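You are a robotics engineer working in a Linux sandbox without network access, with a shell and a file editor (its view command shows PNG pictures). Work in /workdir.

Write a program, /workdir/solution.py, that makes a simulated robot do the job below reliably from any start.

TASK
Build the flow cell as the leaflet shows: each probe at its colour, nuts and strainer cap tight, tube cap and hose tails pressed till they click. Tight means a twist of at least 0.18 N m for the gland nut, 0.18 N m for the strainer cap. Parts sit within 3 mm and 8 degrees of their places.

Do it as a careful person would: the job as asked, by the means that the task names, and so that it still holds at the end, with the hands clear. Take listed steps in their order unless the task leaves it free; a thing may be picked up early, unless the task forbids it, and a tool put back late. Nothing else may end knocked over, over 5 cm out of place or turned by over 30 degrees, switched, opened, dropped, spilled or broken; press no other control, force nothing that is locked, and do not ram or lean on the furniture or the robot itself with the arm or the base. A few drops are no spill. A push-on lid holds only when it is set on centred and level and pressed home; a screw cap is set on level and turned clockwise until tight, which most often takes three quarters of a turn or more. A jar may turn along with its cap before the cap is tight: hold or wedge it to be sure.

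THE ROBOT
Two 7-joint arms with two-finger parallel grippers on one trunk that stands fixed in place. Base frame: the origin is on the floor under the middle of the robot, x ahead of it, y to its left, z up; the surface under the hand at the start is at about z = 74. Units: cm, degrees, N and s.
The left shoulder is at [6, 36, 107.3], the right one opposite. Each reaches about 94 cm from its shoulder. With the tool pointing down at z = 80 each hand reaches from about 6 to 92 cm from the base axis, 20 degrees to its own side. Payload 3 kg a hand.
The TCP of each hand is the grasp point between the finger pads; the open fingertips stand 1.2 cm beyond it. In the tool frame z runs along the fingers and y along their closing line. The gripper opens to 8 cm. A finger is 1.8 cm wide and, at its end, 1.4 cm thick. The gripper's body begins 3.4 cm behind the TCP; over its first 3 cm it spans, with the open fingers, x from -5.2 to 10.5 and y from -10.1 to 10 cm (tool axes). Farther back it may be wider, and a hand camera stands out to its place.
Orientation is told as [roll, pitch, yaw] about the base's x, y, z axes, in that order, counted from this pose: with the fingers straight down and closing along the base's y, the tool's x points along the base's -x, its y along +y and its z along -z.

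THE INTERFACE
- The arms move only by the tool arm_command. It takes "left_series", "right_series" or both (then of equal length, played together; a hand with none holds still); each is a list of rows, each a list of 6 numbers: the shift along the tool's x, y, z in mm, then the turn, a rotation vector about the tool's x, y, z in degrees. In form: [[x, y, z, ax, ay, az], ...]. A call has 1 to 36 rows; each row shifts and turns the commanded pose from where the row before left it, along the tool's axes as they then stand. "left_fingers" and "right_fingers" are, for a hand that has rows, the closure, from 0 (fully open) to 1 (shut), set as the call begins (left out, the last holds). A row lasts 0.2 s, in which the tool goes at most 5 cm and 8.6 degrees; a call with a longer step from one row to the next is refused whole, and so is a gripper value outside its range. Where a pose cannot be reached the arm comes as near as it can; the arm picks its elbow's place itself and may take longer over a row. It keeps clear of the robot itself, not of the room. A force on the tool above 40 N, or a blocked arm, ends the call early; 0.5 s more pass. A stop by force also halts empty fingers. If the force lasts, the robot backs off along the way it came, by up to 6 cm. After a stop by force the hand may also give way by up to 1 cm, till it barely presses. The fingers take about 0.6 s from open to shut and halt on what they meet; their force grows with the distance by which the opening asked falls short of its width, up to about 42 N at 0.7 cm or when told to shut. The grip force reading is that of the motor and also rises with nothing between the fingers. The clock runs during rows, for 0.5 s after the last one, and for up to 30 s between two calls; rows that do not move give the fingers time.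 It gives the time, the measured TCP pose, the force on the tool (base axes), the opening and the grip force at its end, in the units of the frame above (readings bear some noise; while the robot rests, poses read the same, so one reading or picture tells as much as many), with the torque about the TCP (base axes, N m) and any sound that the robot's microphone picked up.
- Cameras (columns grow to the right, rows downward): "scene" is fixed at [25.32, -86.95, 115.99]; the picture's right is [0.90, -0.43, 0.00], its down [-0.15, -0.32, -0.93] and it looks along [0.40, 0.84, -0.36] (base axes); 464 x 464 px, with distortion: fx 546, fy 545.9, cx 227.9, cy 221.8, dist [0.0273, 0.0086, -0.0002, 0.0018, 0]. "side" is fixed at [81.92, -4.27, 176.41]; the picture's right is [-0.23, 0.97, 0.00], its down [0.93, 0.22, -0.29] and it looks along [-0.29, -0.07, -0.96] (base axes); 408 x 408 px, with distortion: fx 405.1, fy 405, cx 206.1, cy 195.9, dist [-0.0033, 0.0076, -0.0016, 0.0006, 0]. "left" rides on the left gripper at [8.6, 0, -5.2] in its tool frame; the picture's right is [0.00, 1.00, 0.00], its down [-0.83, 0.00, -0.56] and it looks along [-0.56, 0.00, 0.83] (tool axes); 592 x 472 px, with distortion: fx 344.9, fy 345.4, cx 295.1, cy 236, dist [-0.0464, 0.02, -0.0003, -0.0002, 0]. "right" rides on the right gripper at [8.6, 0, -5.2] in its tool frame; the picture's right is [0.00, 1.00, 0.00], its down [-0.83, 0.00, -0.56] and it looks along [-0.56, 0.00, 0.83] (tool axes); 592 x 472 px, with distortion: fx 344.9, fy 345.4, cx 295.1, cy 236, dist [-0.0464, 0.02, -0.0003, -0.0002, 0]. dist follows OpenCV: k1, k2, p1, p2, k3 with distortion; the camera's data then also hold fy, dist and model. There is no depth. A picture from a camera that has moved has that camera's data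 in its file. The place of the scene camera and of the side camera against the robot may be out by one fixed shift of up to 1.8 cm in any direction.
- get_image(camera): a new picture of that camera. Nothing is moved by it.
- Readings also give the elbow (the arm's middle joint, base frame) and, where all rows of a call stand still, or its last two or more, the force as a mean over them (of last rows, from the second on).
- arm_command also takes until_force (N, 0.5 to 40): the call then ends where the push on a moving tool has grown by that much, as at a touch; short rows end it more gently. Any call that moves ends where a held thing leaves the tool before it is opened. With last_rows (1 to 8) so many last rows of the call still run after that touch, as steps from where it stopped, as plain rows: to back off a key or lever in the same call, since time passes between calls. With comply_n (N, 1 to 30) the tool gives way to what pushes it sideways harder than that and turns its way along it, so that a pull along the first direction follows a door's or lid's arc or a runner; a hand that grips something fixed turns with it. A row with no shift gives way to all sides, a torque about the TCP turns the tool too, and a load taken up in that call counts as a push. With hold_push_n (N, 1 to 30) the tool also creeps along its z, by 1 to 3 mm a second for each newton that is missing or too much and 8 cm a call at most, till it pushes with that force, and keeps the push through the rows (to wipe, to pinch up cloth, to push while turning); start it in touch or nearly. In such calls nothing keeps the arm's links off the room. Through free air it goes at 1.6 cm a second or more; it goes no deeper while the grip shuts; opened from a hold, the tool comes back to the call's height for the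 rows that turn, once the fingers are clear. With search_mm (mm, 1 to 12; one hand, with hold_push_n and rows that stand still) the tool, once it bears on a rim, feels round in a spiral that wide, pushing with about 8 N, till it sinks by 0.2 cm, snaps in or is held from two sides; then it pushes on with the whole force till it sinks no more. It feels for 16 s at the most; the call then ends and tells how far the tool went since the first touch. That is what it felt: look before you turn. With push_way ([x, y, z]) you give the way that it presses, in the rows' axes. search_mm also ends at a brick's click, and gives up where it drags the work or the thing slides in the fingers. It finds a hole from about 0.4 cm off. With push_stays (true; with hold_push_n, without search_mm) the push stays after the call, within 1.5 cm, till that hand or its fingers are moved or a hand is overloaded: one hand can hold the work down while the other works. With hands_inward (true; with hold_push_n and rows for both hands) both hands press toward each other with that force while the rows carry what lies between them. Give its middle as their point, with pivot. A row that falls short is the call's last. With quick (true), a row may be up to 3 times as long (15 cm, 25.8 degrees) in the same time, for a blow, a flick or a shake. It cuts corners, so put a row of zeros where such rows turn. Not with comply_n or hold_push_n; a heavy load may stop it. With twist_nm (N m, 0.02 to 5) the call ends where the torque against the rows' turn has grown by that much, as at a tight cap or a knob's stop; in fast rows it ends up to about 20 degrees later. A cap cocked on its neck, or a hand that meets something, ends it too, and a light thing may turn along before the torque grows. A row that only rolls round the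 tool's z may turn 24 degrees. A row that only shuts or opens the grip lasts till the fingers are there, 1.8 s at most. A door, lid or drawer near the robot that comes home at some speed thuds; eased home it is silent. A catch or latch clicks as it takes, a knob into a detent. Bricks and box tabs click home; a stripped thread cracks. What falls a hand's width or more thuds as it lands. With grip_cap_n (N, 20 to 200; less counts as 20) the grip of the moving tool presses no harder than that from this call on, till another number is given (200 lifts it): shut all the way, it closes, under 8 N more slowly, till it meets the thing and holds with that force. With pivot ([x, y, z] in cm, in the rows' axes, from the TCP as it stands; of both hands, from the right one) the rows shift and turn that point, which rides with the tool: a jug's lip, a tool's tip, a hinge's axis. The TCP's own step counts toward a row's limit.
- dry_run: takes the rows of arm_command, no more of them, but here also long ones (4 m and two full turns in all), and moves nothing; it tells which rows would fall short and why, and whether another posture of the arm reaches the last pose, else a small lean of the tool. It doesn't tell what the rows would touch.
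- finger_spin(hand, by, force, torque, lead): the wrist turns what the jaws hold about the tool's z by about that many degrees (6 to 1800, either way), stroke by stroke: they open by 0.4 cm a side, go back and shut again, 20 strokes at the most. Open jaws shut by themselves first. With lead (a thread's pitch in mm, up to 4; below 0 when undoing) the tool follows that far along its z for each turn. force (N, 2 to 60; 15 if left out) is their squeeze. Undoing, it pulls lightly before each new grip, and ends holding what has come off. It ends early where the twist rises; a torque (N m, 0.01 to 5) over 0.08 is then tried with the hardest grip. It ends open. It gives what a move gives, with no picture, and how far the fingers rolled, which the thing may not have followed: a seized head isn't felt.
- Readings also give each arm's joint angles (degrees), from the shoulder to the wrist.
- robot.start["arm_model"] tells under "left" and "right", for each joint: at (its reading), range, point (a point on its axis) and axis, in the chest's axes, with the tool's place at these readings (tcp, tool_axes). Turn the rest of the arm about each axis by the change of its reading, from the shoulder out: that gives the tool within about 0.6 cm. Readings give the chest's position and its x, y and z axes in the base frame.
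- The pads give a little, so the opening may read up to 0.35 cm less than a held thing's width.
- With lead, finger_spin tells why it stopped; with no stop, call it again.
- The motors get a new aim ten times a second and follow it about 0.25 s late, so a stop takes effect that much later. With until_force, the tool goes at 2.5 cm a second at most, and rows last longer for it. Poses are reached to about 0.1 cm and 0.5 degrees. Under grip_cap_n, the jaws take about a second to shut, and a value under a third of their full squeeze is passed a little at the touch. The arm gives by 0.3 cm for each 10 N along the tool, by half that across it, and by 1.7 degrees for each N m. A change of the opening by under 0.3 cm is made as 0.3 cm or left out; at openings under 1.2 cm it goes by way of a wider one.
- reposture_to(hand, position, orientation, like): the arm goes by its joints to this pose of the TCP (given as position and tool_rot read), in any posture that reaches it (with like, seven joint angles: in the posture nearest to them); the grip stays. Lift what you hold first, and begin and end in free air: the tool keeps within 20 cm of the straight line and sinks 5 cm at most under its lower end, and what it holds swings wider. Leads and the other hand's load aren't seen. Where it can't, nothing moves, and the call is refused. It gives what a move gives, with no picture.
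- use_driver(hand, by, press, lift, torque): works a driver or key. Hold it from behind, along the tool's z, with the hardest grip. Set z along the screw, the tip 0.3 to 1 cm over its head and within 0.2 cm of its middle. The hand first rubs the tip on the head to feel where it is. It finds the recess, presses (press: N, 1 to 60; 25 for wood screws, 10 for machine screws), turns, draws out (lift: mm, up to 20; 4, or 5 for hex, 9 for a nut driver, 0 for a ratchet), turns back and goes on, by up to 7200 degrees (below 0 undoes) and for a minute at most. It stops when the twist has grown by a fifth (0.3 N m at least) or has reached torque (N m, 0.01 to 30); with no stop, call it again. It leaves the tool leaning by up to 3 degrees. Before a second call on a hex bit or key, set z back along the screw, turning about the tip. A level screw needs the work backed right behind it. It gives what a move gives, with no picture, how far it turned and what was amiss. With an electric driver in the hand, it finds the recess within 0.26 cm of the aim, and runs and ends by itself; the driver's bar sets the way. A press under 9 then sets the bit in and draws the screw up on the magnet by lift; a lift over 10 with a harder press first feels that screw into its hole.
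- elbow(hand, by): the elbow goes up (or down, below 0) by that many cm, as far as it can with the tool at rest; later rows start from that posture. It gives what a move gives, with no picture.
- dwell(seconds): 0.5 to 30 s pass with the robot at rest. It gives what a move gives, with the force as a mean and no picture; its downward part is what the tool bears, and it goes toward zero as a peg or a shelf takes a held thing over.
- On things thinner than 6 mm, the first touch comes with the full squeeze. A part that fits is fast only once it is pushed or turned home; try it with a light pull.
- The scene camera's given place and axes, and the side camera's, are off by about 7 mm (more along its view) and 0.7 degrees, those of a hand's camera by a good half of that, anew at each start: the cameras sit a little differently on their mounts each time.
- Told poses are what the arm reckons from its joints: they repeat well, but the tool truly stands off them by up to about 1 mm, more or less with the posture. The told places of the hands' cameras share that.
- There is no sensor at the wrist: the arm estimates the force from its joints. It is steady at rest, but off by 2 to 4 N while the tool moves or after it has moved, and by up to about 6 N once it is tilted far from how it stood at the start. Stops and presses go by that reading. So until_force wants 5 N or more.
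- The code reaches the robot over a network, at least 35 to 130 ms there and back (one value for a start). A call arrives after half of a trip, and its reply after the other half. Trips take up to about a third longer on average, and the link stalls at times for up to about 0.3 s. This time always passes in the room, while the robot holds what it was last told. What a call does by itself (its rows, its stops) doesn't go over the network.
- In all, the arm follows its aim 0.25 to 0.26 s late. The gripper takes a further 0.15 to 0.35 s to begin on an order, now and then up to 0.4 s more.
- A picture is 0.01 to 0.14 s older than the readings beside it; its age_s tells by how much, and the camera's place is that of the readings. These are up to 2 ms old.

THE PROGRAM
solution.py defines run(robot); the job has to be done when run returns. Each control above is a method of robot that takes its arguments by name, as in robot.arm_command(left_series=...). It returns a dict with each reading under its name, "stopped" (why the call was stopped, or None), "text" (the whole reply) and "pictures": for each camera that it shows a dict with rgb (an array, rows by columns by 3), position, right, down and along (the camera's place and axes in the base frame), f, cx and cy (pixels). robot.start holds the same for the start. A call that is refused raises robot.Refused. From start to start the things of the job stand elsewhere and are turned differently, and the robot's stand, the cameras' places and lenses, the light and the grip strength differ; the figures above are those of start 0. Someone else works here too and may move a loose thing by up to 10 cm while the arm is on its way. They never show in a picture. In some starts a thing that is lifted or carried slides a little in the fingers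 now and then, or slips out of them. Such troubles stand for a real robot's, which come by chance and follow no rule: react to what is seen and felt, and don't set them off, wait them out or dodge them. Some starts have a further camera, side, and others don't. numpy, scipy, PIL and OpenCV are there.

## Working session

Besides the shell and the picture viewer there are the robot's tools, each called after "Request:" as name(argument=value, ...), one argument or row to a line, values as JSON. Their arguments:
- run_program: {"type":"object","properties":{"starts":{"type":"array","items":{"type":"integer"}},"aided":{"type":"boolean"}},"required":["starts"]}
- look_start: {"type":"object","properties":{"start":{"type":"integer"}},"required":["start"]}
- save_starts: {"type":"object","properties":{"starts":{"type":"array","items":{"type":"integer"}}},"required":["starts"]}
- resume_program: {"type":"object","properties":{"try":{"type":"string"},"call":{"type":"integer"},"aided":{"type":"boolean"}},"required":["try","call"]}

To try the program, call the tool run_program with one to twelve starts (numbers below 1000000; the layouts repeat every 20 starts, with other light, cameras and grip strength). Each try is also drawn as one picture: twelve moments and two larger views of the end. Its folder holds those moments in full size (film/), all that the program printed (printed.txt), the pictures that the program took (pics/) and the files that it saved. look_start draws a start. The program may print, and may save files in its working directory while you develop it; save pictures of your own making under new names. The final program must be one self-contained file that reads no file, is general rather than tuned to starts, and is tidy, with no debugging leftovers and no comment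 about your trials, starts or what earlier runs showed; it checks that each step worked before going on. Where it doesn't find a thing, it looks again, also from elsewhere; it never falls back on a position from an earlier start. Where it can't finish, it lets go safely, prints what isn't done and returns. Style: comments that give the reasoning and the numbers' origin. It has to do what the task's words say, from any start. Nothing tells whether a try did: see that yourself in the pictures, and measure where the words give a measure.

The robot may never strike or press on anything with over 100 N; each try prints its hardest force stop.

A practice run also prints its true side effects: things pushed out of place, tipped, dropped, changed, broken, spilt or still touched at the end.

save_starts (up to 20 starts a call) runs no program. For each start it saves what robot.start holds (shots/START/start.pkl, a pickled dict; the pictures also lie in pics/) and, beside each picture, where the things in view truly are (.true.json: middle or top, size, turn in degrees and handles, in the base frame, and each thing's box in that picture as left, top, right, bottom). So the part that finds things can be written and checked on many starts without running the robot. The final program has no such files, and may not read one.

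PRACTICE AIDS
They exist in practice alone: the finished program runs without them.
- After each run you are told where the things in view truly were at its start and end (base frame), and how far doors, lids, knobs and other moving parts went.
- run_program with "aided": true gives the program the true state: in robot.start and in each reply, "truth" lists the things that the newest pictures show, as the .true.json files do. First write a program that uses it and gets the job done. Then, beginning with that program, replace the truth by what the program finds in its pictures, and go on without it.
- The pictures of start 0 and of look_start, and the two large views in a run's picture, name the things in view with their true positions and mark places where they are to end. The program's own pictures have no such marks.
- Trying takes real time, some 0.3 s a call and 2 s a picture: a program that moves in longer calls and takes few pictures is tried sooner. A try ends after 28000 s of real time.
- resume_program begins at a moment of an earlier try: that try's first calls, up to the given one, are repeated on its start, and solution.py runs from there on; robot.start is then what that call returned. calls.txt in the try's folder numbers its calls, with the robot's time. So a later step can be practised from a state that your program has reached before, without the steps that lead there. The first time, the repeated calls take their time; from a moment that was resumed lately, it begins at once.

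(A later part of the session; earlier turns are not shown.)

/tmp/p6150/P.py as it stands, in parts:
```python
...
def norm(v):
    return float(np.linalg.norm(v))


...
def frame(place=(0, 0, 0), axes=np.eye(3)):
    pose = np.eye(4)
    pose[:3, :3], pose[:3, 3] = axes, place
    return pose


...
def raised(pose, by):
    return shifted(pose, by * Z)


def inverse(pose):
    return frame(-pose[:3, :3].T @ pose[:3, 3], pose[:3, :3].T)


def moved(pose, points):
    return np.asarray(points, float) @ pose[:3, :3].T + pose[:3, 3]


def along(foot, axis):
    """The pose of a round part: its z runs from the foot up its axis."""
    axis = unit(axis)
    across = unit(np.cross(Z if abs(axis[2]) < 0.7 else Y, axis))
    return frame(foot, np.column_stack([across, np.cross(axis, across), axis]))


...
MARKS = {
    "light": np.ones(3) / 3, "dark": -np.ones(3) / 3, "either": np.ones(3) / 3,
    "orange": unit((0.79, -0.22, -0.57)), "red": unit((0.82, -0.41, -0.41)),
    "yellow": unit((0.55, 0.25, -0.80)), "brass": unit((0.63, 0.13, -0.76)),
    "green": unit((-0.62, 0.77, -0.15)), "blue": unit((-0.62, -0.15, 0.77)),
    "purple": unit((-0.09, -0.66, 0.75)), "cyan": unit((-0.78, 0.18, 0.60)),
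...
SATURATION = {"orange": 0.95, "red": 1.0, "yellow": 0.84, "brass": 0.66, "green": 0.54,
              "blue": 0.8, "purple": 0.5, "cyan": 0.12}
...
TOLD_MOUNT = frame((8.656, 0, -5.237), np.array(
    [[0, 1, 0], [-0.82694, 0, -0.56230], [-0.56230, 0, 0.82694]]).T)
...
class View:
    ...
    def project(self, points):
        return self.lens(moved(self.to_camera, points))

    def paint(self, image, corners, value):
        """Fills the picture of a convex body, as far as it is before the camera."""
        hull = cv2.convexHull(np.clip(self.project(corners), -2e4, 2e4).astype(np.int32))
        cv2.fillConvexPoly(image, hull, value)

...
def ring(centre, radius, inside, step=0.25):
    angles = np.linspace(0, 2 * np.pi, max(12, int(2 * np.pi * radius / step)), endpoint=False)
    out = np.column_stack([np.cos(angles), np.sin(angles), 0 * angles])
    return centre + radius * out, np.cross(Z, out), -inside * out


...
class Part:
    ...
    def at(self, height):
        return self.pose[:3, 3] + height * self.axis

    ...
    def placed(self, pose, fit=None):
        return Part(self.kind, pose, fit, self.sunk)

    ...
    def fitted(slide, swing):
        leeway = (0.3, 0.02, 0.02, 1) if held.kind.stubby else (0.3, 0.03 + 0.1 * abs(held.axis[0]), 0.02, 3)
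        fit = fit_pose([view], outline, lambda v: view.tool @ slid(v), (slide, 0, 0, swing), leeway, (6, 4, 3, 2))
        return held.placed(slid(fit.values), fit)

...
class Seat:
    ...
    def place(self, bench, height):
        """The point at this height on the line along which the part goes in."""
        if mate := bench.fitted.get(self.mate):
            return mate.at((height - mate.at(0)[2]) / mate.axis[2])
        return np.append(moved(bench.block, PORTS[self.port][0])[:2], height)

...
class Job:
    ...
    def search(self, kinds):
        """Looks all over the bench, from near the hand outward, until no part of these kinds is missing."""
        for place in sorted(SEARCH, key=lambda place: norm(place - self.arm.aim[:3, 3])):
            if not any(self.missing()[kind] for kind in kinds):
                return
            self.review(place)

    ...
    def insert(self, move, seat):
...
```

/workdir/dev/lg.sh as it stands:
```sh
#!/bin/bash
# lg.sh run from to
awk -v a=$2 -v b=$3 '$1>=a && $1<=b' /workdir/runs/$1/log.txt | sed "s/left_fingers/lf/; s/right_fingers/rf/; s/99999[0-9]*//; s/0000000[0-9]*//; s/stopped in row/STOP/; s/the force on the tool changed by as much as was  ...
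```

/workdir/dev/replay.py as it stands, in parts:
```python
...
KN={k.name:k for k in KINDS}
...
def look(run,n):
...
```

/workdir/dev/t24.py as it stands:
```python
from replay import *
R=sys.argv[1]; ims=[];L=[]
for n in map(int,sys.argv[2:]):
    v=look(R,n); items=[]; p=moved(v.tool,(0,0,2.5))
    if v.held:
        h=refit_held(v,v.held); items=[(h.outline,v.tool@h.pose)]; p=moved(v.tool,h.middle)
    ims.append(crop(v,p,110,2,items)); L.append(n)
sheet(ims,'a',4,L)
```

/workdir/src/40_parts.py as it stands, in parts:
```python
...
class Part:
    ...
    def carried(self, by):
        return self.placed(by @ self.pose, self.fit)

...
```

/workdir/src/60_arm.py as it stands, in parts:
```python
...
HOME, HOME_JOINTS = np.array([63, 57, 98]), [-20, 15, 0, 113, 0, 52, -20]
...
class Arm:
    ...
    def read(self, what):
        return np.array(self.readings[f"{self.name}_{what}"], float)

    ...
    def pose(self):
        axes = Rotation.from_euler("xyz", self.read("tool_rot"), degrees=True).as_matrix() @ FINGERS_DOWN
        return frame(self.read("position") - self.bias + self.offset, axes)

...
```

```bash
cd /workdir; for s in 62 63 64 65 67; do echo == $s; awk '/>> tighten/{t=1; print $0} t&&/twist_nm/{print} t&&/refit_block/{print} t&&/find_in_port/{print; t=0} /!! tighten/{t=0; print}' runs/011_start$s/log.txt | sed "s/{'twist_nm': 0.5}//; s/  */ /g; s/stopped in row/STOP/; s/(left hand).*//; s/(right hand).*//" | cut -c1-120 | grep -v "l 13 \|r 13 "; done 2>&1 | head -150
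```

```text
== 62
 161 269.9 >> tighten the nut at probe port 1
 165 275.6 = refit_block [57.71 -5.69 0. ] fit[-0.05 0.04 0.05] sh0.82
 179 306.3 l 25 [63.47 -7.52 82.09] [ 0.1 0. 130.3] F [ 0.4 -1.6 1.6] T 0.09 g 3.07 34.8 
 184 318.7 l 25 [63.47 -7.51 82.23] [ -0.1 0.1 -167.1] F [-0.9 -1.5 2.7] T -0.13 g 3.04 35.3 STOP 21 
 189 326.2 l 25 [63.44 -7.55 82.23] [-0.1 -0.2 40.1] F [-0.4 0.2 1.4] T -0.08 g 3.04 35.3 STOP 3 
 192 328.9 = refit_block [57.67 -5.68 0. ] fit[ 0.03 0. -0.03] sh0.79
 192 328.9 = find_in_port <nut [63.5 -7.53 78.84] ax[-0.02 -0.02 1. ] sh0.52>
 216 357.5 >> tighten the nut at probe port 2
 220 363.3 = refit_block [57.71 -5.61 0. ] fit[-0.02 0. 0.03] sh0.87
 234 394.9 l 25 [57.53 -6.52 82.07] [ 0. 0.1 130.1] F [-2.5 -1.8 1.3] T 0.02 g 3.1 34.3 
 239 407.6 l 25 [57.64 -6.54 82.27] [ -0.1 -0.1 -175.9] F [0.3 1.4 0.6] T -0.16 g 3.04 35.0 STOP 22 
 244 415.8 l 25 [57.48 -6.57 82.23] [ 0. -0.1 25.5] F [-3.2 2.1 4. ] T 0.0 g 3.07 35.2 STOP 5 
 247 418.5 = refit_block [57.67 -5.64 0. ] fit[ 0.04 0.03 -0.11] sh0.86
 247 418.5 = find_in_port <nut [57.62 -6.55 78.82] ax[-0.02 -0.02 1. ] sh0.52>
 265 443.7 >> tighten the nut at probe port 3
 269 449.5 = refit_block [57.69 -5.58 0. ] fit[-0.03 0.02 0.04] sh0.90
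 283 479.6 l 25 [51.61 -5.61 82.14] [ 0.1 0. 130.2] F [ 1.3 -2.5 1.6] T 0.05 g 3.1 35.3 
 288 491.9 l 25 [51.58 -5.59 82.31] [ -0.2 0.2 -167.9] F [-0.3 2.2 1.6] T -0.07 g 3.01 34.8 STOP 21 
 293 499.2 l 25 [51.54 -5.63 82.29] [ 0.1 0.1 53.9] F [-1.5 -2.1 0.9] T 0.06 g 3.01 35.0 STOP 2 
 296 502.0 = refit_block [57.7 -5.59 0. ] fit[-0.01 0. -0.02] sh0.89
 296 502.0 = find_in_port <nut [51.7 -5.51 78.76] ax[-0.02 -0.03 1. ] sh0.56>
 335 552.3 >> tighten the strainer cap at the strainer port
 339 559.5 = refit_block [57.69 -5.55 0. ] fit[-0.01 -0.03 0.11] sh0.94
 353 589.8 r 25 [69.38 -8.48 82.05] [ 0.2 0. -80.4] F [ 6.6 -0.2 0.7] T 0.12 g 3.3 35.3 
 358 601.8 r 25 [69.43 -8.48 82.26] [ 0.1 0. -14.6] F [ 4.5 0.2 -0.5] T -0.05 g 3.26 35.1 STOP 21 
 363 609.1 r 25 [69.38 -8.45 82.25] [ 0.3 -0.1 -167.8] F [ 1.1 1.5 -0.5] T -0.06 g 3.26 33.2 STOP 3 
 366 612.0 = refit_block [57.7 -5.55 0. ] fit[-0.01 0.01 -0.04] sh0.94
 366 612.0 = find_in_port <strainer cap [69.33 -8.49 78.5 ] ax[0.03 0. 1. ] sh0.86>
== 63
 169 275.2 >> tighten the nut at probe port 1
 169 275.2 !! tighten there is no room to turn it
 170 275.2 >> tighten the nut at probe port 1
 170 275.2 !! tighten there is no room to turn it
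 171 275.2 >> tighten the nut at probe port 1
 171 275.2 !! tighten there is no room to turn it
 172 275.2 >> tighten the nut at probe port 1
 172 275.2 !! tighten there is no room to turn it
 190 300.3 >> tighten the nut at probe port 2
 195 311.4 = refit_block [70.05 -5.96 0. ] fit[-0.02 -0.01 0.29] sh0.66
 199 317.2 r 6 [70.98 -5.97 82.28] [-0.1 -0.2 30. ] F [-1.2 -2. 1.2] T 0.0 g 3.12 32.7 
 204 324.5 r 6 [70.97 -5.96 82.2 ] [-0.1 -0.2 30. ] F [ 0.1 -1.1 -0.5] T -0.08 g 3.12 32.9 
 209 331.7 r 6 [70.97 -5.97 82.21] [ 0.1 -0.1 30.1] F [-0.9 0.7 0.9] T 0.03 g 3.12 32.8 
 214 339.0 r 6 [70.97 -5.97 82.27] [-0.1 -0.1 30.1] F [ 0.8 -2.4 0.5] T 0.04 g 3.12 33.3 
 219 346.2 r 6 [70.98 -5.94 82.19] [ 0. 0. 29.9] F [-0.2 -0.5 0.7] T 0.0 g 3.12 32.9 
 224 355.8 r 11 [71.02 -5.95 82.1 ] [ 0. 0. 30.] F [ 1.5 -0.5 -0.1] T 0.07 g 3.12 33.3 
 229 364.9 r 11 [71.02 -5.94 82.15] [ 0. 0. 30.2] F [ 0.4 -0.4 1.1] T -0.16 g 3.1 33.2 
 234 372.7 r 11 [71.01 -5.93 82.15] [ 0. 0. 29.9] F [ 3.1 -0.4 0.3] T -0.2 g 3.1 32.4 
 239 381.8 r 11 [71. -5.94 82.26] [ 0. 0. 30.2] F [ 3.1 -0.3 -2.6] T -0.08 g 3.1 33.0 
 244 389.3 r 11 [70.96 -5.91 82.36] [ 0. 0.1 124. ] F [-1.6 -1. 1. ] T -0.32 g 3.0 33.3 STOP 3 
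 249 394.4 r 11 [70.92 -5.94 82.3 ] [ 0.1 0.3 148.8] F [-0.6 1.2 0.8] T -0.01 g 3.06 32.8 STOP 2 
 252 397.1 = refit_block [70.05 -5.97 0. ] fit[0.01 0. 0.03] sh0.70
 252 397.1 = find_in_port <nut [70.97 -5.91 78.86] ax[ 0.03 -0.02 1. ] sh0.63>
 270 423.2 >> tighten the nut at probe port 3
 274 430.3 = refit_block [70.03 -5.97 0. ] fit[-0. 0.05 0.06] sh0.91
 288 461.6 r 25 [ 71.05 -11.88 82.15] [ 0. 0.2 -80.5] F [-2.5 0.3 0.7] T -0.04 g 3.08 32.8 
 293 473.6 r 25 [ 71.16 -12.04 82.35] [ -0.1 -0.2 -26.2] F [0.6 1. 0.3] T -0.17 g 3.0 33.0 STOP 21 
 298 481.7 r 25 [ 71.1 -12. 82.26] [ 0.1 -0.2 172.8] F [ 0.9 -0.8 0.2] T -0.16 g 3.06 32.9 STOP 5 
 301 484.4 = refit_block [70.04 -5.99 0. ] fit[0.02 0.01 0.02] sh0.90
 301 484.4 = find_in_port <nut [ 71.1 -11.96 78.92] ax[ 0.03 -0.01 1. ] sh0.61>
 339 534.3 >> tighten the strainer cap at the strainer port
 344 544.8 = refit_block [70.01 -5.97 0. ] fit[-0.02 -0.01 0.06] sh0.79
 348 551.1 l 6 [70.74 6.12 82.21] [ 0. 0.2 -150.1] F [ 4.1 -2.9 0.2] T -0.17 g 3.31 34.1 
 353 558.6 l 6 [70.74 6.13 82.23] [ -0.1 0. -150.3] F [ 3.7 -2.3 -0.4] T -0.13 g 3.31 32.3 
 358 565.8 l 6 [70.74 6.14 82.16] [ 0. 0.2 -150.3] F [ 3.8 -3. -0.4] T -0.22 g 3.31 32.8 
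 363 573.5 l 6 [70.72 6.11 82.18] [ 0. 0.3 -150.4] F [ 4.5 -2.1 -0.6] T -0.08 g 3.29 33.1 
 368 581.2 l 6 [70.75 6.1 82.19] [ 0. 0.1 -150.2] F [ 3.6 -1.6 0.2] T -0.16 g 3.29 33.1 
 373 590.1 l 11 [70.74 6.12 82.04] [ -0.1 0.2 -150.3] F [ 5.3 -3.1 -1.4] T -0.06 g 3.31 32.7 
 378 600.0 l 11 [70.75 6.11 82.11] [ -0.1 0. -150.5] F [ 4.7 -2.2 -0.5] T -0.07 g 3.29 33.0 
 383 608.5 l 11 [70.72 6.08 82.18] [ -0.1 0.2 -150.3] F [ 4.4 -2.7 -0.6] T -0.06 g 3.29 33.0 
 388 617.1 l 11 [70.73 6.1 82.21] [ -0.1 0.2 -149.8] F [ 3.6 -2.7 0.7] T 0.06 g 3.29 33.6 
 393 623.6 l 11 [70.64 6.13 82.35] [ 0. -0.2 -45. ] F [ 0. -0.3 0.6] T -0.42 g 3.21 32.9 STOP 3 
 398 630.1 l 11 [70.68 6.15 82.15] [ 0.1 -0.1 -70.7] F [-0.4 -0.8 1.1] T -0.22 g 3.27 32.9 STOP 6 
 401 632.8 = refit_block [69.99 -5.99 0. ] fit[ 0.02 -0. -0.1 ] sh0.86
 401 632.8 = find_in_port <strainer cap [70.77 5.96 78.48] ax[-0. 0.02 1. ] sh0.89>
== 64
 224 367.4 >> tighten the nut at probe port 1
 228 370.7 = refit_block [66.21 -6.06 0. ] fit[ 0.05 -0.01 0.08] sh0.85
 232 377.0 l 6 [67.14 0.1 82.44] [ 0. 0.1 -150.2] F [5.2 1. 1.2] T -0.06 g 3.04 40.5 
 237 384.9 l 6 [67.08 0.07 82.35] [ -0.3 -0.2 -150. ] F [0.8 0.2 0. ] T -0.02 g 3.04 41.2 
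 242 392.1 l 6 [67.08 0.07 82.41] [ -0.1 -0.2 -150.1] F [ 0.3 -0.7 3.2] T -0.1 g 3.04 40.7 
 247 399.8 l 6 [67.11 0.08 82.32] [ -0.2 -0.2 -150.1] F [1.1 2.5 1.3] T -0.02 g 3.04 41.3 
 252 407.0 l 6 [67.09 0.08 82.39] [ -0.2 -0.1 -150.1] F [1.2 1.2 0.6] T -0.22 g 3.04 41.0 
 257 415.6 l 11 [67.09 0.07 82.22] [ -0.3 -0.2 -150. ] F [1.8 1.9 1.7] T -0.18 g 3.04 40.6 
 262 423.9 l 11 [67.08 0.08 82.23] [ -0.1 -0.2 -149.9] F [ 1.1 -0.6 2.2] T 0.05 g 3.04 40.8 
 267 432.9 l 11 [67.1 0.07 82.32] [ -0.3 -0.2 -149.8] F [ 0.8 -0.1 -0.2] T -0.03 g 3.04 41.2 
 272 442.3 l 11 [67.11 0.07 82.42] [ 0.1 0. -150.1] F [4.3 0.9 0.5] T 0.12 g 3.0 41.4 
 277 448.8 l 11 [67.07 0.09 82.46] [ 0. 0.1 -46. ] F [ 2. -0.3 0.3] T -0.24 g 3.0 40.9 STOP 3 
 282 454.2 l 11 [67.09 0.07 82.35] [ 0. 0. -33.2] F [ 0.9 -0.4 1.2] T -0.09 g 3.0 41.0 STOP 2 
 285 457.0 = refit_block [66.2 -6.03 0. ] fit[-0.03 -0.01 -0.05] sh0.82
 285 457.0 = find_in_port <nut [67.13 -0.03 78.83] ax[-0.01 0.01 1. ] sh0.49>
 303 480.8 >> tighten the nut at probe port 2
 303 480.8 !! tighten there is no room to turn it
 304 480.8 >> tighten the nut at probe port 2
 304 480.8 !! tighten there is no room to turn it
 305 480.8 >> tighten the nut at probe port 2
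 305 480.8 !! tighten there is no room to turn it
 306 480.8 >> tighten the nut at probe port 2
 306 480.8 !! tighten there is no room to turn it
 327 510.1 >> tighten the nut at probe port 3
 332 520.7 = refit_block [66.23 -6.03 0. ] fit[0.01 0.02 0.16] sh0.76
 336 527.0 r 6 [ 67.34 -11.96 82.29] [ 0. 0. 30.2] F [ 0.4 -1.3 -0.4] T -0.04 g 3.08 40.7 
 341 534.1 r 6 [ 67.33 -11.97 82.32] [ 0.1 -0.1 30. ] F [ 0.2 -2. 1.1] T -0.09 g 3.08 41.1 
 346 541.0 r 6 [ 67.34 -11.94 82.32] [ 0. -0.1 29.9] F [-0.6 0. 2.6] T -0.03 g 3.08 40.8 
 351 548.4 r 6 [ 67.35 -11.98 82.21] [ 0.3 0. 29.9] F [ 0.6 -1.2 -0.6] T -0.15 g 3.08 40.9 
 356 555.8 r 6 [ 67.32 -11.99 82.28] [ 0.2 0.1 30. ] F [ 0.2 -0.2 -0.2] T 0.1 g 3.04 40.4 
 361 564.2 r 11 [ 67.31 -11.97 82.18] [ 0.1 0. 30.2] F [ 0.8 -0.1 -0.9] T -0.12 g 3.04 40.8 
 366 575.2 r 11 [ 67.3 -11.99 82.16] [ 0. 0.1 30.1] F [-1. -0.1 -0.7] T -0.22 g 3.04 40.9 
 371 583.6 r 11 [ 67.38 -11.95 82.25] [ 0.1 0.1 29.8] F [-0.1 -0.6 -0.7] T -0.2 g 3.04 41.2 
 376 593.9 r 11 [ 67.33 -11.98 82.27] [ 0.2 0. 30.3] F [ 1. 0.6 -2.4] T 0.0 g 3.04 41.2 
 381 601.1 r 11 [ 67.36 -11.97 82.34] [ -0.1 -0.2 134.4] F [ 2.4 -0.8 -0.2] T -0.26 g 3.0 41.1 STOP 3 
 386 607.7 r 11 [ 67.37 -11.96 82.26] [ 0.1 0.2 100.1] F [ 0.8 -2.6 -0.1] T -0.13 g 3.04 41.5 STOP 7 
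 389 610.3 = refit_block [66.23 -6.05 0. ] fit[ 0.02 -0. -0.02] sh0.87
 389 610.3 = find_in_port <nut [ 67.33 -11.93 78.83] ax[ 0. -0.04 1. ] sh0.58>
 427 661.0 >> tighten the strainer cap at the strainer port
 431 667.8 = refit_block [66.16 -5.99 0. ] fit[-0.03 0. -0.24] sh0.86
 445 698.6 r 25 [66.94 6.11 82.16] [ 0.2 0.1 -70.1] F [-2.3 1. -0.9] T -0.22 g 3.28 41.4 
 450 711.3 r 25 [67.06 6.05 82.32] [ 0.4 -0.1 -7.9] F [ 2.7 -2.1 -2.3] T -0.38 g 3.24 40.9 STOP 21 
 455 720.5 r 25 [66.86 6.05 82.2 ] [ 0.2 -0.3 -171.4] F [-0.6 -0.9 0.6] T -0.49 g 3.24 39.9 STOP 4 
 458 723.2 = refit_block [66.18 -5.98 0. ] fit[-0.01 0.01 0.01] sh0.84
 458 723.2 = find_in_port <strainer cap [66.85 6. 78.43] ax[0.02 0.01 1. ] sh0.76>
== 65
 179 303.9 >> tighten the nut at probe port 1
 183 310.0 = refit_block [56.95 -4.62 0. ] fit[-0. -0.05 0. ] sh0.90
 197 341.4 l 25 [51.44 -7.04 82.07] [ 0.1 0.3 129.9] F [ 0.4 -0.6 0.8] T -0.15 g 3.1 43.5 
 202 353.8 l 25 [51.44 -7.02 82.23] [ 0.1 -0.1 -169.5] F [ 0.4 1.6 -0.1] T -0.27 g 3.02 43.0 STOP 21 
 207 361.1 l 25 [51.47 -6.95 82.19] [-0.1 0. 55.1] F [0.3 3.4 0.4] T -0.42 g 3.1 42.9 STOP 2 
 210 363.9 = refit_block [56.96 -4.62 0. ] fit[ 0. -0. -0.] sh0.90
 210 363.9 = find_in_port <nut [51.41 -6.94 78.83] ax[-0.02 -0.03 1. ] sh0.55>
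 228 389.9 >> tighten the nut at probe port 2
 232 395.9 = refit_block [56.95 -4.6 0. ] fit[-0.02 -0.04 0.04] sh0.87
 246 427.5 l 25 [56.53 -3.86 82. ] [ 0. 0.1 129.6] F [1.7 0.3 0.5] T -0.01 g 3.1 42.9 
 251 439.5 l 25 [56.43 -3.82 82.23] [ -0.1 0.3 -172.2] F [1.5 2. 0.4] T -0.16 g 3.02 43.2 STOP 21 
 256 447.0 l 25 [56.46 -3.81 82.2 ] [-0.1 0.1 55. ] F [-1.6 1.1 0.3] T -0.33 g 3.06 42.7 STOP 2 
 259 449.6 = refit_block [56.96 -4.62 0. ] fit[-0. -0.02 -0.04] sh0.89
 259 449.6 = find_in_port <nut [56.46 -3.71 78.84] ax[-0.02 -0.03 1. ] sh0.58>
 277 475.9 >> tighten the nut at probe port 3
 281 482.0 = refit_block [56.99 -4.62 0. ] fit[ 0.03 -0.06 0.1 ] sh0.80
 295 514.2 l 25 [61.53 -0.57 82.05] [ 0. -0.1 139.4] F [-4.7 1.3 1.5] T -0.16 g 3.04 42.4 
 300 525.9 l 25 [61.59 -0.56 82.2 ] [ 0.1 -0.1 -156.3] F [-0.8 1.8 0.6] T -0.42 g 3.02 42.5 STOP 21 
 305 533.3 l 25 [61.54 -0.58 82.19] [-0.1 0.1 66.8] F [-0.3 -0.3 -0.1] T -0.09 g 3.02 39.4 STOP 2 
 308 535.9 = refit_block [56.97 -4.62 0. ] fit[-0.02 0.01 -0.01] sh0.80
 308 535.9 = find_in_port <nut [61.51 -0.45 78.88] ax[-0.01 -0.04 1. ] sh0.58>
 353 594.8 >> tighten the strainer cap at the strainer port
 357 601.6 = refit_block [56.93 -4.58 0. ] fit[ 0.04 0.06 -0.04] sh0.85
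 371 634.0 r 25 [ 46.27 -10.11 82.09] [ 0.1 0.1 -70. ] F [-2.2 1.2 -1. ] T 0.35 g 3.29 42.5 
 376 646.9 r 25 [ 46.36 -10.24 82.26] [ 0. -0.1 -14.9] F [-0.6 -1.4 -1.6] T -0.4 g 3.22 42.6 STOP 22 
 381 654.3 r 25 [ 46.35 -10.16 82.28] [ 0.2 -0.2 -141.8] F [ 0.2 -0.1 -0.3] T -0.18 g 3.26 43.5 STOP 2 
 384 657.1 = refit_block [56.94 -4.6 0. ] fit[-0.01 -0.01 -0.08] sh0.88
 384 657.1 = find_in_port <strainer cap [ 46.2 -10.2 78.48] ax[0.02 0.02 1. ] sh0.84>
```

```bash
cd /workdir; python3 - <<'E'
import sys; sys.path.insert(0,'dev'); from ed import sub
sub(70,"MEETING = np.array([56, 0, 99])","MEETING = np.array([61, 0, 99])")
sub(70,'''        return Part(self.kind, frame(self.place(bench, self.home)), sunk=self.sunk)
''','''        return Part(self.kind, frame(self.place(bench, self.home)), sunk=self.sunk)

    def settled(self, part):
        """The height of a part that is down is known better than a picture can tell it."""
        return part.placed(raised(part.pose, self.home - part.at(0)[2]))
''')
sub(70,"worth = (high - low) / (4 + np.mean([costs[k] for k in run])) if free else 0",
"worth = (high - low) / (4 + np.mean([costs[k] for k in run])) if free and high - low > 35 else 0")
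sub(80,"bench.fitted[seat], seat.visited, seat.done = part, False, not seat.finish",
"bench.fitted[seat] = part if seat.finish else seat.settled(part)\n                seat.visited, seat.done = False, not seat.finish")
sub(80,"self.bench.fitted[seat.mate] = mate","self.bench.fitted[seat.mate] = seat.mate.settled(mate)")
sub(80,"bench.fitted[seat], seat.done = part, True","bench.fitted[seat], seat.done = seat.settled(part), True")
sub(60,'''            self.readings.update(self.robot.reposture_to(
                hand=self.name, position=self.home[:3, 3].tolist(), orientation=[0, 0, 0], like=HOME_JOINTS))
            self.aim = self.pose
''','''            try:
                reply = self.robot.reposture_to(hand=self.name, position=self.home[:3, 3].tolist(),
                                                orientation=[0, 0, 0], like=HOME_JOINTS)
            except self.robot.Refused:
                reply = self.robot.elbow(hand=self.name, by=10)
            self.readings.update(reply)
            self.aim = self.pose
''')
E
cd dev; python3 t24.py 011_start62 434 436 447 452 455 481 505 535 2>&1 | tail -3; grep -n "look" ../runs/011_start62/log.txt | awk '$2>=425' | awk '{print $2}' | tr '\n' ' '; echo;  grep -n "look" ../runs/011_start64/log.txt | awk '$2>=515' | awk '{print $2}' | tr '\n' ' '
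```

```text
    def load(f): return pickle.load(open(f,'rb'))
                                    ~~~~^^^^^^^^
FileNotFoundError: [Errno 2] No such file or directory: '/workdir/runs/011_start62/look0436.pk'
425 428 434 437 440 447 450 452 455 459 478 481 484 502 505 510 531 533 535 538 541 543 545 547 550 556 558 561 569 572 574 
523 526 534 536 538 540 543 550 553 555 558 561 569 572 574 577 580 588 591 593 601 604 614 617 619 621 624 627 633 635 638 646 651 656 
```

```bash
cd /workdir/dev; python3 t24.py 011_start62 425 428 434 437 440 447 450 452 455 481 505 535 2>&1 | tail -3; ./lg.sh 011_start62 423 460 150
```

```text
 423 686.3 r 4 [45.84 -4.39 90.99] [ 0. -0.9 60.2] F [ 1.3 0.7 -4.9] T 0.18 g 3.87 0.0 
 423 686.3 >> fetch [10.0 right [ 55.8 -24.45 75.48] [-175. -9.] gap3.0] the hose tail at the in port
 424 689.4 r 9 [ 54.09 -22.38 88.62] [ -0.1 12.1 114.7] F [ 0.5 0.4 -1.8] T 0.16 g 3.87 0.0 
 425 689.4 look right [ 54.05 -22.44 88.71]
 426 691.9 r 9 {rf: 0.625} [ 55.83 -24.4 88.58] [ -0.2 -9.6 -175.4] F [ 0.7 0.2 -0.9] T 0.21 g 2.98 0.1 
 427 693.2 r 4 {rf: 0.625} [ 55.82 -24.41 80.34] [ -0.2 -9.5 -175.7] F [3. 1. 0.2] T 0.15 g 2.98 0.0 
 428 693.2 look right [ 55.78 -24.47 80.44]
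 428 693.2 = relocate <hose tail [ 57.15 -24.37 75.12] ax[-0.99 -0.09 -0.04] sh0.78>
 429 695.0 r 3 {rf: 0.625} [ 55.81 -24.4 78.93] [ 0.3 -9.7 -174.6] F [ 1.4 1. -1.5] T 0.19 g 2.98 0.0 
 430 697.2 r 8 {uf: 10} [ 55.77 -24.36 75.4 ] [ 0.3 -9.7 -174.6] F [ 1.6 0.5 -1.8] T 0.14 g 2.98 0.0 
 430 697.2 = lower 0.00
 431 698.4 r 1 {cap: 200, rf: 1.0} [ 55.77 -24.36 75.41] [ 0.3 -9.7 -174.6] F [ 1.7 0.8 -1.8] T 0.14 g 1.66 35.1 
 432 700.4 r 7 [ 55.7 -24.38 88.52] [ 0.3 -9.6 -174.5] F [ 2.1 1. -2.3] T 0.19 g 1.66 35.3 
 433 701.3 r 2 [ 55.64 -24.38 88.6 ] [ 0.3 -9.5 -174.5] F [ 2.3 1.2 -2.8] T 0.18 g 1.66 34.7 
 434 701.3 look right [ 55.61 -24.44 88.7 ]
 434 701.3 = refit_held <hose tail [ 1.15 0.01 -0.21] ax[-0.75 0. 0.67] sh0.79>
 434 701.3 >> hand_over right [8.4 left [55.99 3.04 99.69] [-90. -66.] gap2.3]
 435 702.3 r 1 [ 55.65 -24.37 89.89] [ 0.3 -9.5 -174.6] F [ 0.6 1.9 -2. ] T 0.13 g 1.66 34.5 
 436 706.1 r 16 [56.05 0.14 98.83] [ -0.4 -65.9 90.3] F [ 0. 0.6 -1.6] T -0.36 g 1.66 35.0 
 437 706.1 look right [56.04 0.08 98.92]
 437 706.1 = refit_held <hose tail [ 1.15 0.02 -0.22] ax[-0.74 0. 0.67] sh0.64>
 438 710.4 l 14 {lf: 0.7125} [ 56.04 14.15 104.49] [ -0.1 -66.1 -89.6] F [ 0.7 -3.5 2.4] T -0.25 g 2.3 0.1 
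 439 712.1 l 6 [ 56.07 6.37 101.06] [ -0.2 -66. -89.6] F [-0.8 -1.7 1.7] T -0.01 g 2.3 0.0 
 440 712.1 look left [ 56.07 6.32 101.13]
 441 715.5 l 9 {uf: 8} [55.99 3.16 99.67] [ -0.2 -66.1 -90.1] F [ 0.6 -0.7 3.6] T -0.22 g 2.3 0.0 
 441 715.5 = lower 0.00
 442 717.1 l 1 {cap: 200, lf: 1.0} [56.01 3.15 99.68] [ -0.2 -66.1 -90.1] F [ 1.6 -1.2 3.7] T -0.18 g 0.67 35.4 
 443 718.3 r 1 {rf: 0.605} [56.02 0.14 98.83] [ -0.4 -65.8 90.5] F [-0.1 -0.6 -1.1] T -0.37 g 3.17 0.0 
 444 719.8 r 5 [ 55.94 -8.12 102.52] [ -0.4 -65.9 90.4] F [ 2.3 3.8 -0.8] T -0.09 g 3.17 0.0 
 445 723.2 r 14 [ 53.95 -54.04 101.06] [ 0.2 0. -0.1] F [2.2 2.3 0. ] T 0.21 g 3.17 0.0 
 446 724.2 l 2 [55.99 3.13 99.66] [ -0.2 -66. -90.1] F [ 0.8 -1.5 1.1] T -0.09 g 0.67 34.9 
 447 724.2 look left [55.99 3.06 99.74]
 447 724.2 = refit_held <hose tail [-0.1 0.02 3.99] ax[ 0.01 0. -1. ] sh0.53>
 447 724.2 >> insert [0.8 left [70.19 -3.48 80.14] [-105. 1.] gap2.1] the hose tail at the in port
 448 726.7 l 9 [70.22 -3.25 91.2 ] [ 0.1 0.7 -104.8] F [-2. -0.5 1.3] T 0.07 g 0.67 34.9 
 449 728.1 l 4 [70.19 -3.29 83.59] [ 0.1 0.6 -104.8] F [-0.9 -0.8 0.7] T 0.05 g 0.67 34.7 
 450 728.1 look left [70.19 -3.38 83.69]
 450 728.1 = refit_held <hose tail [-0.14 0.03 3.97] ax[ 0.02 0. -1. ] sh0.58>
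 450 728.1 = refit_block [57.71 -5.65 0. ] fit[ 0.01 -0.01 0.39] sh0.75
 451 729.5 l 3 [70.14 -3.4 81.54] [ 0.1 1.1 -104.8] F [-2.4 -0.1 1.6] T 0.03 g 0.67 35.3 
 452 729.5 look left [70.14 -3.48 81.63]
 452 729.5 = refit_held <hose tail [-0.16 0.03 3.96] ax[ 0.03 0. -1. ] sh0.60>
 452 729.5 = refit_block [57.68 -5.66 0. ] fit[ 0.02 0.04 -0.1 ] sh0.69
 453 731.4 l 7 {uf: 8} [70.14 -3.73 81.06] [ 0.4 1.3 -105.5] F [-0.5 -0.2 0.8] T 0.09 g 0.64 34.4 STOP 6 touch
 453 731.4 = lower 1.22
 454 732.9 l 3 {hold_push_n: 10, search_mm: 3} [70.15 -3.81 80.2 ] [ 0.4 1.3 -105.5] F [0.3 1.8 1.7] T 0.22 g 0.0 27.3 STOP 3 the held thing left the 
 454 732.9 !! insert the hose tail slipped out of the left hand
 454 732.9 >> inspect the hose tail at the in port
 455 732.9 look left [70.15 -3.89 80.28]
 455 732.9 = refit_block [57.67 -5.64 0. ] fit[ 0.01 -0. -0.08] sh0.66
 455 732.9 = find_in_port <hose tail [70.14 -3.55 76. ] ax[ 0. -0. 1.] sh0.78>
 455 732.9 >> press_home the hose tail at the in port
 456 734.0 l 2 [70.16 -3.73 88.5 ] [ 0.1 1.1 -105.5] F [-1.3 -1.4 -1.5] T -0.08 g 0.0 27.4 
 457 736.8 l 11 {lf: 1.0} [70.14 -3.46 88.5 ] [ 0.2 0.2 -15. ] F [-2. -1.2 0.9] T 0.07 g 0.0 27.0 
 458 738.0 l 3 {cap: 20, lf: 1.0} [70.18 -3.37 85.7 ] [ 0.2 0.2 -15.3] F [0. 1. 0.1] T 0.13 g 0.0 27.3 
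 459 738.0 look left [70.18 -3.45 85.77]
 459 738.0 = refit_block [57.7 -5.63 0. ] fit[-0.03 -0.01 -0.02] sh0.81
 460 739.2 l 3 [70.13 -3.57 82.58] [ -0.4 -0.2 -14.8] F [-1. -0.7 1.7] T 0.09 g 0.0 26.8 
```

View /workdir/v/a.png

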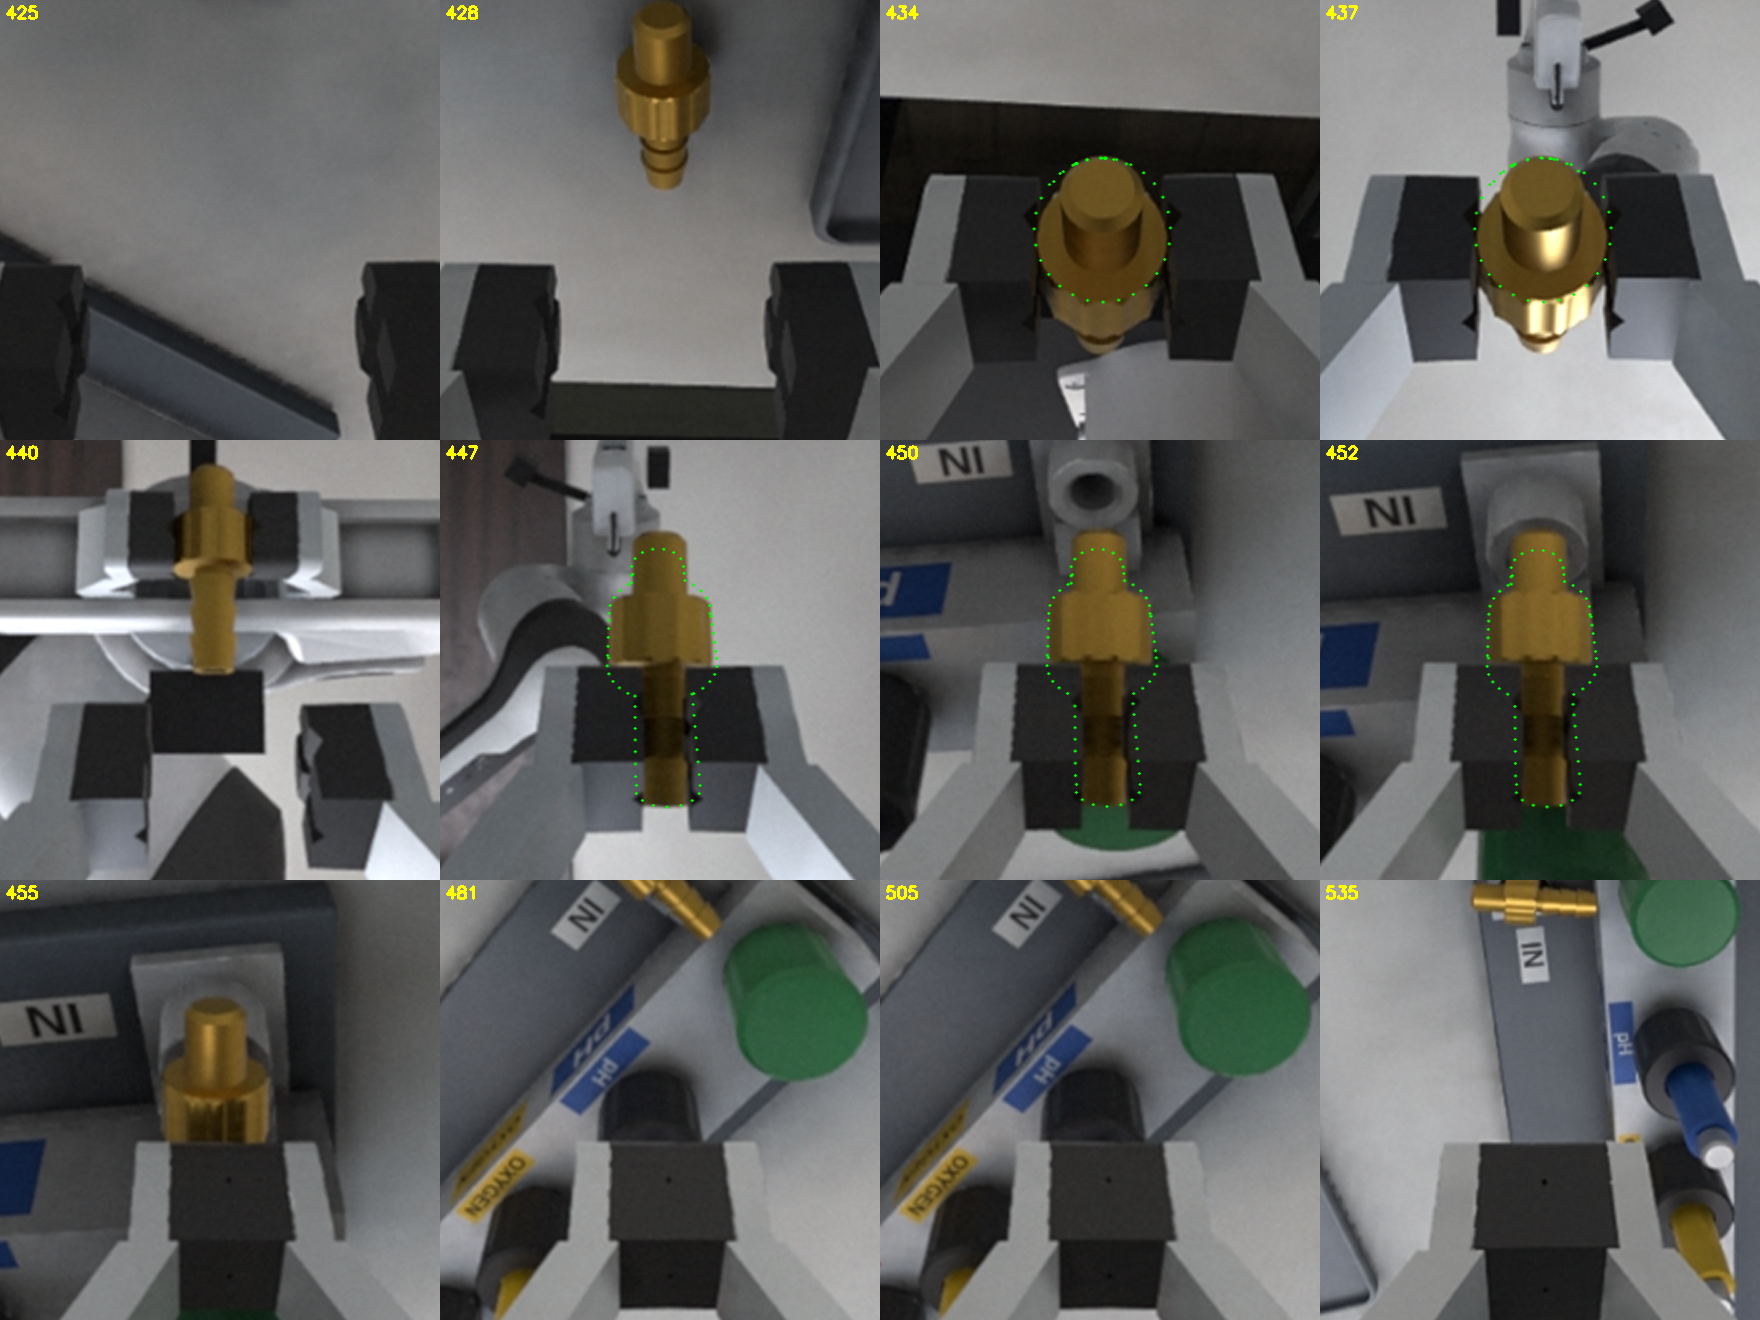

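```bash
cd /workdir; cat dev/t23.py; python3 - <<'E'
import sys; sys.path.insert(0,'dev'); from ed import sub
sub(20,'''    def faint(self, mark, light):''','''    def tinted(self, mark):
        """1 where a pixel has this colour, -1 where it has not, and 0 where glare or shade hide it."""
        if mark not in self.tints:
            light, amount = self.soft.mean(2), self.soft @ np.float32(MARKS[mark])
            has = ((amount > 0.4 * SATURATION[mark] * (light + 6))
                   & (amount > 0.9 * np.linalg.norm(self.soft - light[..., None], axis=2)))
            self.tints[mark] = np.where(has, 1, -1 * ((self.soft.max(2) < 225) & (light > 22))).astype(np.int8)
        return self.tints[mark] * (self.free > 0)

    def faint(self, mark, light):''')
sub(20,"self.tool, self.gap, self.slopes = told @ inverse(TOLD_MOUNT), gap, {}","self.tool, self.gap, self.slopes, self.tints = told @ inverse(TOLD_MOUNT), gap, {}, {}")
sub(40,'''def looks_right(view, part):''','''def overlap(views, part):
    """How well a coloured part's silhouette and the patch of its colour agree, from 0 to 1.

    Edges alone can be matched by a wrong pose. Colour that lies over 0.6 cm outside is not
    counted, as it may be a neighbour's; nor is a margin of one pixel, nor an opening.
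    """
    kind, agreeing, wrong = part.kind, 0, 0
    for view in views:
        inner, outer, ignored = (np.zeros_like(view.free) for _ in range(3))
        for low, high, radius, mark in kind.drums:
            if high > part.sunk:
                ends = [max(low, part.sunk), high]
                view.paint(inner if mark == kind.mark else ignored, moved(part.pose, drum(ends, radius)), 1)
                view.paint(outer, moved(part.pose, drum(np.add(ends, (-0.6, 0.6)), radius + 0.6)), 1)
        for height, bore, out in zip((0, kind.length), kind.bores, (-1, 1)):
            if bore and (view.eye - part.at(height)) @ part.axis * out > 0:
                view.paint(ignored, moved(part.pose, drum([height], bore)), 1)
        ignored |= cv2.morphologyEx(inner, cv2.MORPH_GRADIENT, np.ones((3, 3), np.uint8))
        tint = view.tinted(kind.mark) * (outer > ignored)
        agreeing += np.sum(tint[inner > 0] > 0)
        wrong += np.sum(tint[inner > 0] < 0) + np.sum(tint[inner == 0] > 0)
    return agreeing / max(agreeing + wrong, 1)


def looks_right(view, part):''')
sub(20,'''def joined(pieces):''','''def drum(heights, radius):
    return np.vstack([ring(height * Z, radius, 1, 0.2)[0] for height in heights])


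def joined(pieces):''')
sub(20,"hull = cv2.convexHull(np.clip(self.project(corners), -2e4, 2e4).astype(np.int32))\n        cv2.fillConvexPoly(image, hull, value)",
"hull = cv2.convexHull(np.clip(self.project(corners), -2e4, 2e4).round().astype(np.int32))\n        cv2.fillConvexPoly(image, hull, value)")
E
grep -n "drum\b" src/*.py | head -30
```

```text
from replay import *
import re
for s in (62,63,64,65,67):
    R=f'011_start{s}'; print('==',s); off=None
    lines=open(f'/workdir/runs/{R}/log.txt').read().split('\n')
    for i,l in enumerate(lines):
        if '>> hand_over' in l or '!!' in l: print(l[:110])
        m=re.match(r'\s*(\d+).*= refit_held <(.*?) \[(.*?)\] ax\[(.*?)\]( sh\S+)?>',l)
        if not m: continue
        n=int(m[1]); d=load(f'/workdir/runs/{R}/look{n:04d}.pk'); k=KN[m[2]]
        pic=d['pic']; axes=np.column_stack([pic["right"], pic["down"], pic["along"]])
        tool=frame(np.add(pic['position'],d['offset']),Rotation.from_matrix(axes).as_matrix())@inverse(TOLD_MOUNT)
        if off is None:
            for q in (24,31):
                b=[t for t in load(f'/workdir/runs/{R}/look{q:04d}.pk')['truth'] if 'block' in t['name'] or 'manifold' in t['name']]
            print(b, d['block'][:2,3]); off=0
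        T=[np.array(t.get('centre') or t.get('middle')) for t in d['truth'] if NAMES.get(t['name']) is k]
        est=np.array(m[3].split(),float)+k.length/2*np.array(m[4].split(),float)
        if not T: continue
        t=min((moved(inverse(tool),t) for t in T),key=lambda t:norm(t-est))
        if norm(t-est)<3 and (k in (TAIL,) or norm(t-est)>.25): print(n,d['hand'],k.name,'est',est,'ax',m[4],'err',est-t,m[5])
src/20_view.py:174:def drum(heights, radius):
src/40_parts.py:16:        return max(drum[1] for drum in self.drums)
src/40_parts.py:20:        return max(drum[2] for drum in self.drums)
src/40_parts.py:41:            own = np.array([drum[3] == mark for drum in self.drums] + [False])
src/40_parts.py:42:            sides = [own[self.first_drum(eye, points + k * 0.03 * normals)] for k in (1, -1)]
src/40_parts.py:52:    def first_drum(self, eye, points):
src/40_parts.py:53:        """Which drum the sight line through each point meets first; -1 for none."""
src/40_parts.py:54:        entries = np.array([drum_entry(eye, points, *drum[:3]) for drum in self.drums])
src/40_parts.py:154:                view.paint(inner if mark == kind.mark else ignored, moved(part.pose, drum(ends, radius)), 1)
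src/40_parts.py:155:                view.paint(outer, moved(part.pose, drum(np.add(ends, (-0.6, 0.6)), radius + 0.6)), 1)
src/40_parts.py:158:                view.paint(ignored, moved(part.pose, drum([height], bore)), 1)
src/40_parts.py:237:        heights = [height for drum in kind.drums if drum[3] == kind.mark for height in drum[:2]]
```

```bash
cd /workdir; sed -i 's/^def drum(heights/def rims(heights/' src/20_view.py; sed -i 's/part.pose, drum(/part.pose, rims(/' src/40_parts.py; cat > dev/t25.py <<'E'
from replay import *
import re,collections
res=collections.defaultdict(list)
for R in sys.argv[1:]:
    lines=open(f'/workdir/runs/{R}/log.txt').read().split('\n'); lastlook=None
    for i,l in enumerate(lines):
        m=re.match(r'\s*(\d+).*= (refit_held|relocate|find_in_port) <(.*?) \[(.*?)\] ax\[(.*?)\]( sh\S+)?>',l)
        if not m: continue
        n=int(m[1]); k=KN[m[3]]
        if k.mark not in SATURATION: continue
        if m[2]=='relocate' and not re.search('look',lines[i-1]): continue
        try: v=look(R,n)
        except FileNotFoundError: continue
        p=Part(k,along(np.array(m[4].split(),float),np.array(m[5].split(),float)))
        if m[2]=='refit_held':
            p=p.carried(v.tool)
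        if m[2]=='find_in_port': p.sunk=[s.sunk for s in v.seats if s.kind.name.split()[-1]==k.name.split()[-1]][0]
        o=overlap([v],p); res[m[2],k.name.split()[-1]].append((round(o,2),f'{R[-2:]}:{n}'))
for k,r in sorted(res.items()):
    r.sort(); print(k,len(r),'median',r[len(r)//2][0],' '.join(f'{o}@{w}' for o,w in r[:(60 if k[1]=='tail' else 8)]))
E
cd dev; time python3 t25.py 011_start6{2,3,4,5,7,9}
```

```text
Traceback (most recent call last):
  File "/workdir/dev/t25.py", line 12, in <module>
    try: v=look(R,n)
           ~~~~^^^^^
  File "/workdir/dev/replay.py", line 18, in look
    assert norm(e[1]-pic['position'])<.03
           ^^^^^^^^^^^^^^^^^^^^^^^^^^^^^^
AssertionError

real	0m21.734s
user	0m20.434s
sys	0m0.865s
```

```bash
cd /workdir/dev; for s in 62 63 64 65 67 69; do echo $s $(ls ../runs/011_start$s/pics/*.png | wc -l) $(ls ../runs/011_start$s/look*.pk | wc -l); done; ls ../runs/011_start64/pics | tail -5; sed -i 's/except FileNotFoundError/except (FileNotFoundError,AssertionError)/' t25.py;  time python3 t25.py 011_start6{2,3,4,5,7,9}
```

```text
62 128 124
63 116 112
64 146 142
65 121 117
67 114 110
69 60 56
697_left.png
702_left.json
702_left.png
708_left.json
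708_left.png
('find_in_port', 'cap') 10 median 0.97 0.96@62:366 0.96@64:427 0.96@65:353 0.96@65:384 0.96@67:348 0.97@62:335 0.97@63:339 0.97@63:401
('find_in_port', 'float') 5 median 0.98 0.95@64:498 0.98@65:421 0.98@67:448 1.0@62:403 1.0@63:439
('find_in_port', 'probe') 15 median 0.92 0.81@65:152 0.83@63:152 0.85@62:144 0.85@65:116 0.86@64:207 0.86@67:142 0.87@65:134 0.92@62:108
('find_in_port', 'seal') 18 median 0.96 0.61@65:97 0.68@64:149 0.72@69:94 0.93@62:49 0.94@63:97 0.94@65:51 0.94@67:49 0.95@63:76
('find_in_port', 'tail') 3 median 0.65 0.64@62:505 0.65@62:481 0.81@62:455
('find_in_port', 'tube') 5 median 0.87 0.78@62:385 0.83@67:430 0.87@63:421 0.92@64:477 0.92@65:403
('refit_held', 'cap') 17 median 0.96 0.84@64:418 0.94@62:326 0.94@62:329 0.94@62:331 0.95@63:330 0.95@64:423 0.95@65:344 0.96@64:421
('refit_held', 'float') 16 median 0.92 0.8@64:486 0.8@64:490 0.81@64:493 0.82@64:488 0.83@63:434 0.86@63:432 0.91@67:439 0.92@63:430
('refit_held', 'probe') 47 median 0.97 0.85@65:148 0.85@67:138 0.86@62:140 0.87@63:148 0.87@64:200 0.87@64:203 0.9@65:146 0.92@67:136
('refit_held', 'seal') 62 median 0.95 0.78@64:61 0.8@63:61 0.81@65:89 0.83@64:140 0.88@69:88 0.89@69:85 0.93@64:43 0.93@67:81
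('refit_held', 'tail') 65 median 0.95 0.22@65:513 0.23@65:515 0.34@65:518 0.61@64:588 0.65@64:569 0.65@64:604 0.66@64:577 0.66@64:580 0.66@64:591 0.67@64:572 0.67@64:574 0.68@64:593 0.69@64:550 0.73@64:601 0.75@64:534 0.76@64:536 0.76@64:538 0.76@64:540 0.76@64:555 0.76@64:558 0.78@62:434 0.78@64:561 0.79@62:437 0.82@64:553 0.9@67:482 0.92@62:447 0.92@62:452 0.93@62:450 0.94@64:635 0.94@65:476 0.94@67:477 0.95@67:507 0.95@67:520 0.95@67:523 0.95@67:525 0.96@62:556 0.96@62:558 0.96@63:515 0.96@63:517 0.96@63:528 0.96@65:510 0.96@67:509 0.97@63:533 0.97@63:538 0.97@64:651 0.97@64:656 0.97@65:461 0.97@65:471 0.97@65:479 0.97@65:500 0.97@67:480 0.98@62:569 0.98@63:478 0.98@63:543 0.98@64:646 0.98@65:498 0.99@62:572 0.99@62:574 0.99@63:476 0.99@63:488
('refit_held', 'tube') 15 median 0.94 0.8@67:426 0.81@67:424 0.82@62:379 0.84@62:381 0.91@63:415 0.91@63:417 0.93@63:412 0.94@64:471
('relocate', 'cap') 6 median 0.99 0.0@64:77 0.99@62:320 0.99@63:324 0.99@64:412 0.99@67:324 1.0@65:338
('relocate', 'float') 5 median 1.0 0.99@64:480 1.0@62:388 1.0@63:424 1.0@65:406 1.0@67:433
('relocate', 'probe') 17 median 0.97 0.92@64:153 0.95@67:91 0.96@62:129 0.96@62:93 0.96@63:101 0.96@64:171 0.97@63:137 0.97@64:116
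('relocate', 'seal') 20 median 1.0 0.77@69:53 0.95@62:53 0.97@63:80 0.97@69:74 0.98@63:55 0.98@67:72 0.99@64:34 0.99@64:55
('relocate', 'tail') 10 median 0.97 0.78@64:526 0.92@65:492 0.95@67:471 0.96@62:428 0.97@62:550 0.97@63:470 0.97@64:627 0.97@67:501 0.98@63:507 0.98@65:451
('relocate', 'tube') 5 median 0.69 0.69@62:370 0.69@65:388 0.69@67:415 0.73@63:406 0.94@64:462
real	0m20.122s
user	0m20.171s
sys	0m0.471s
```

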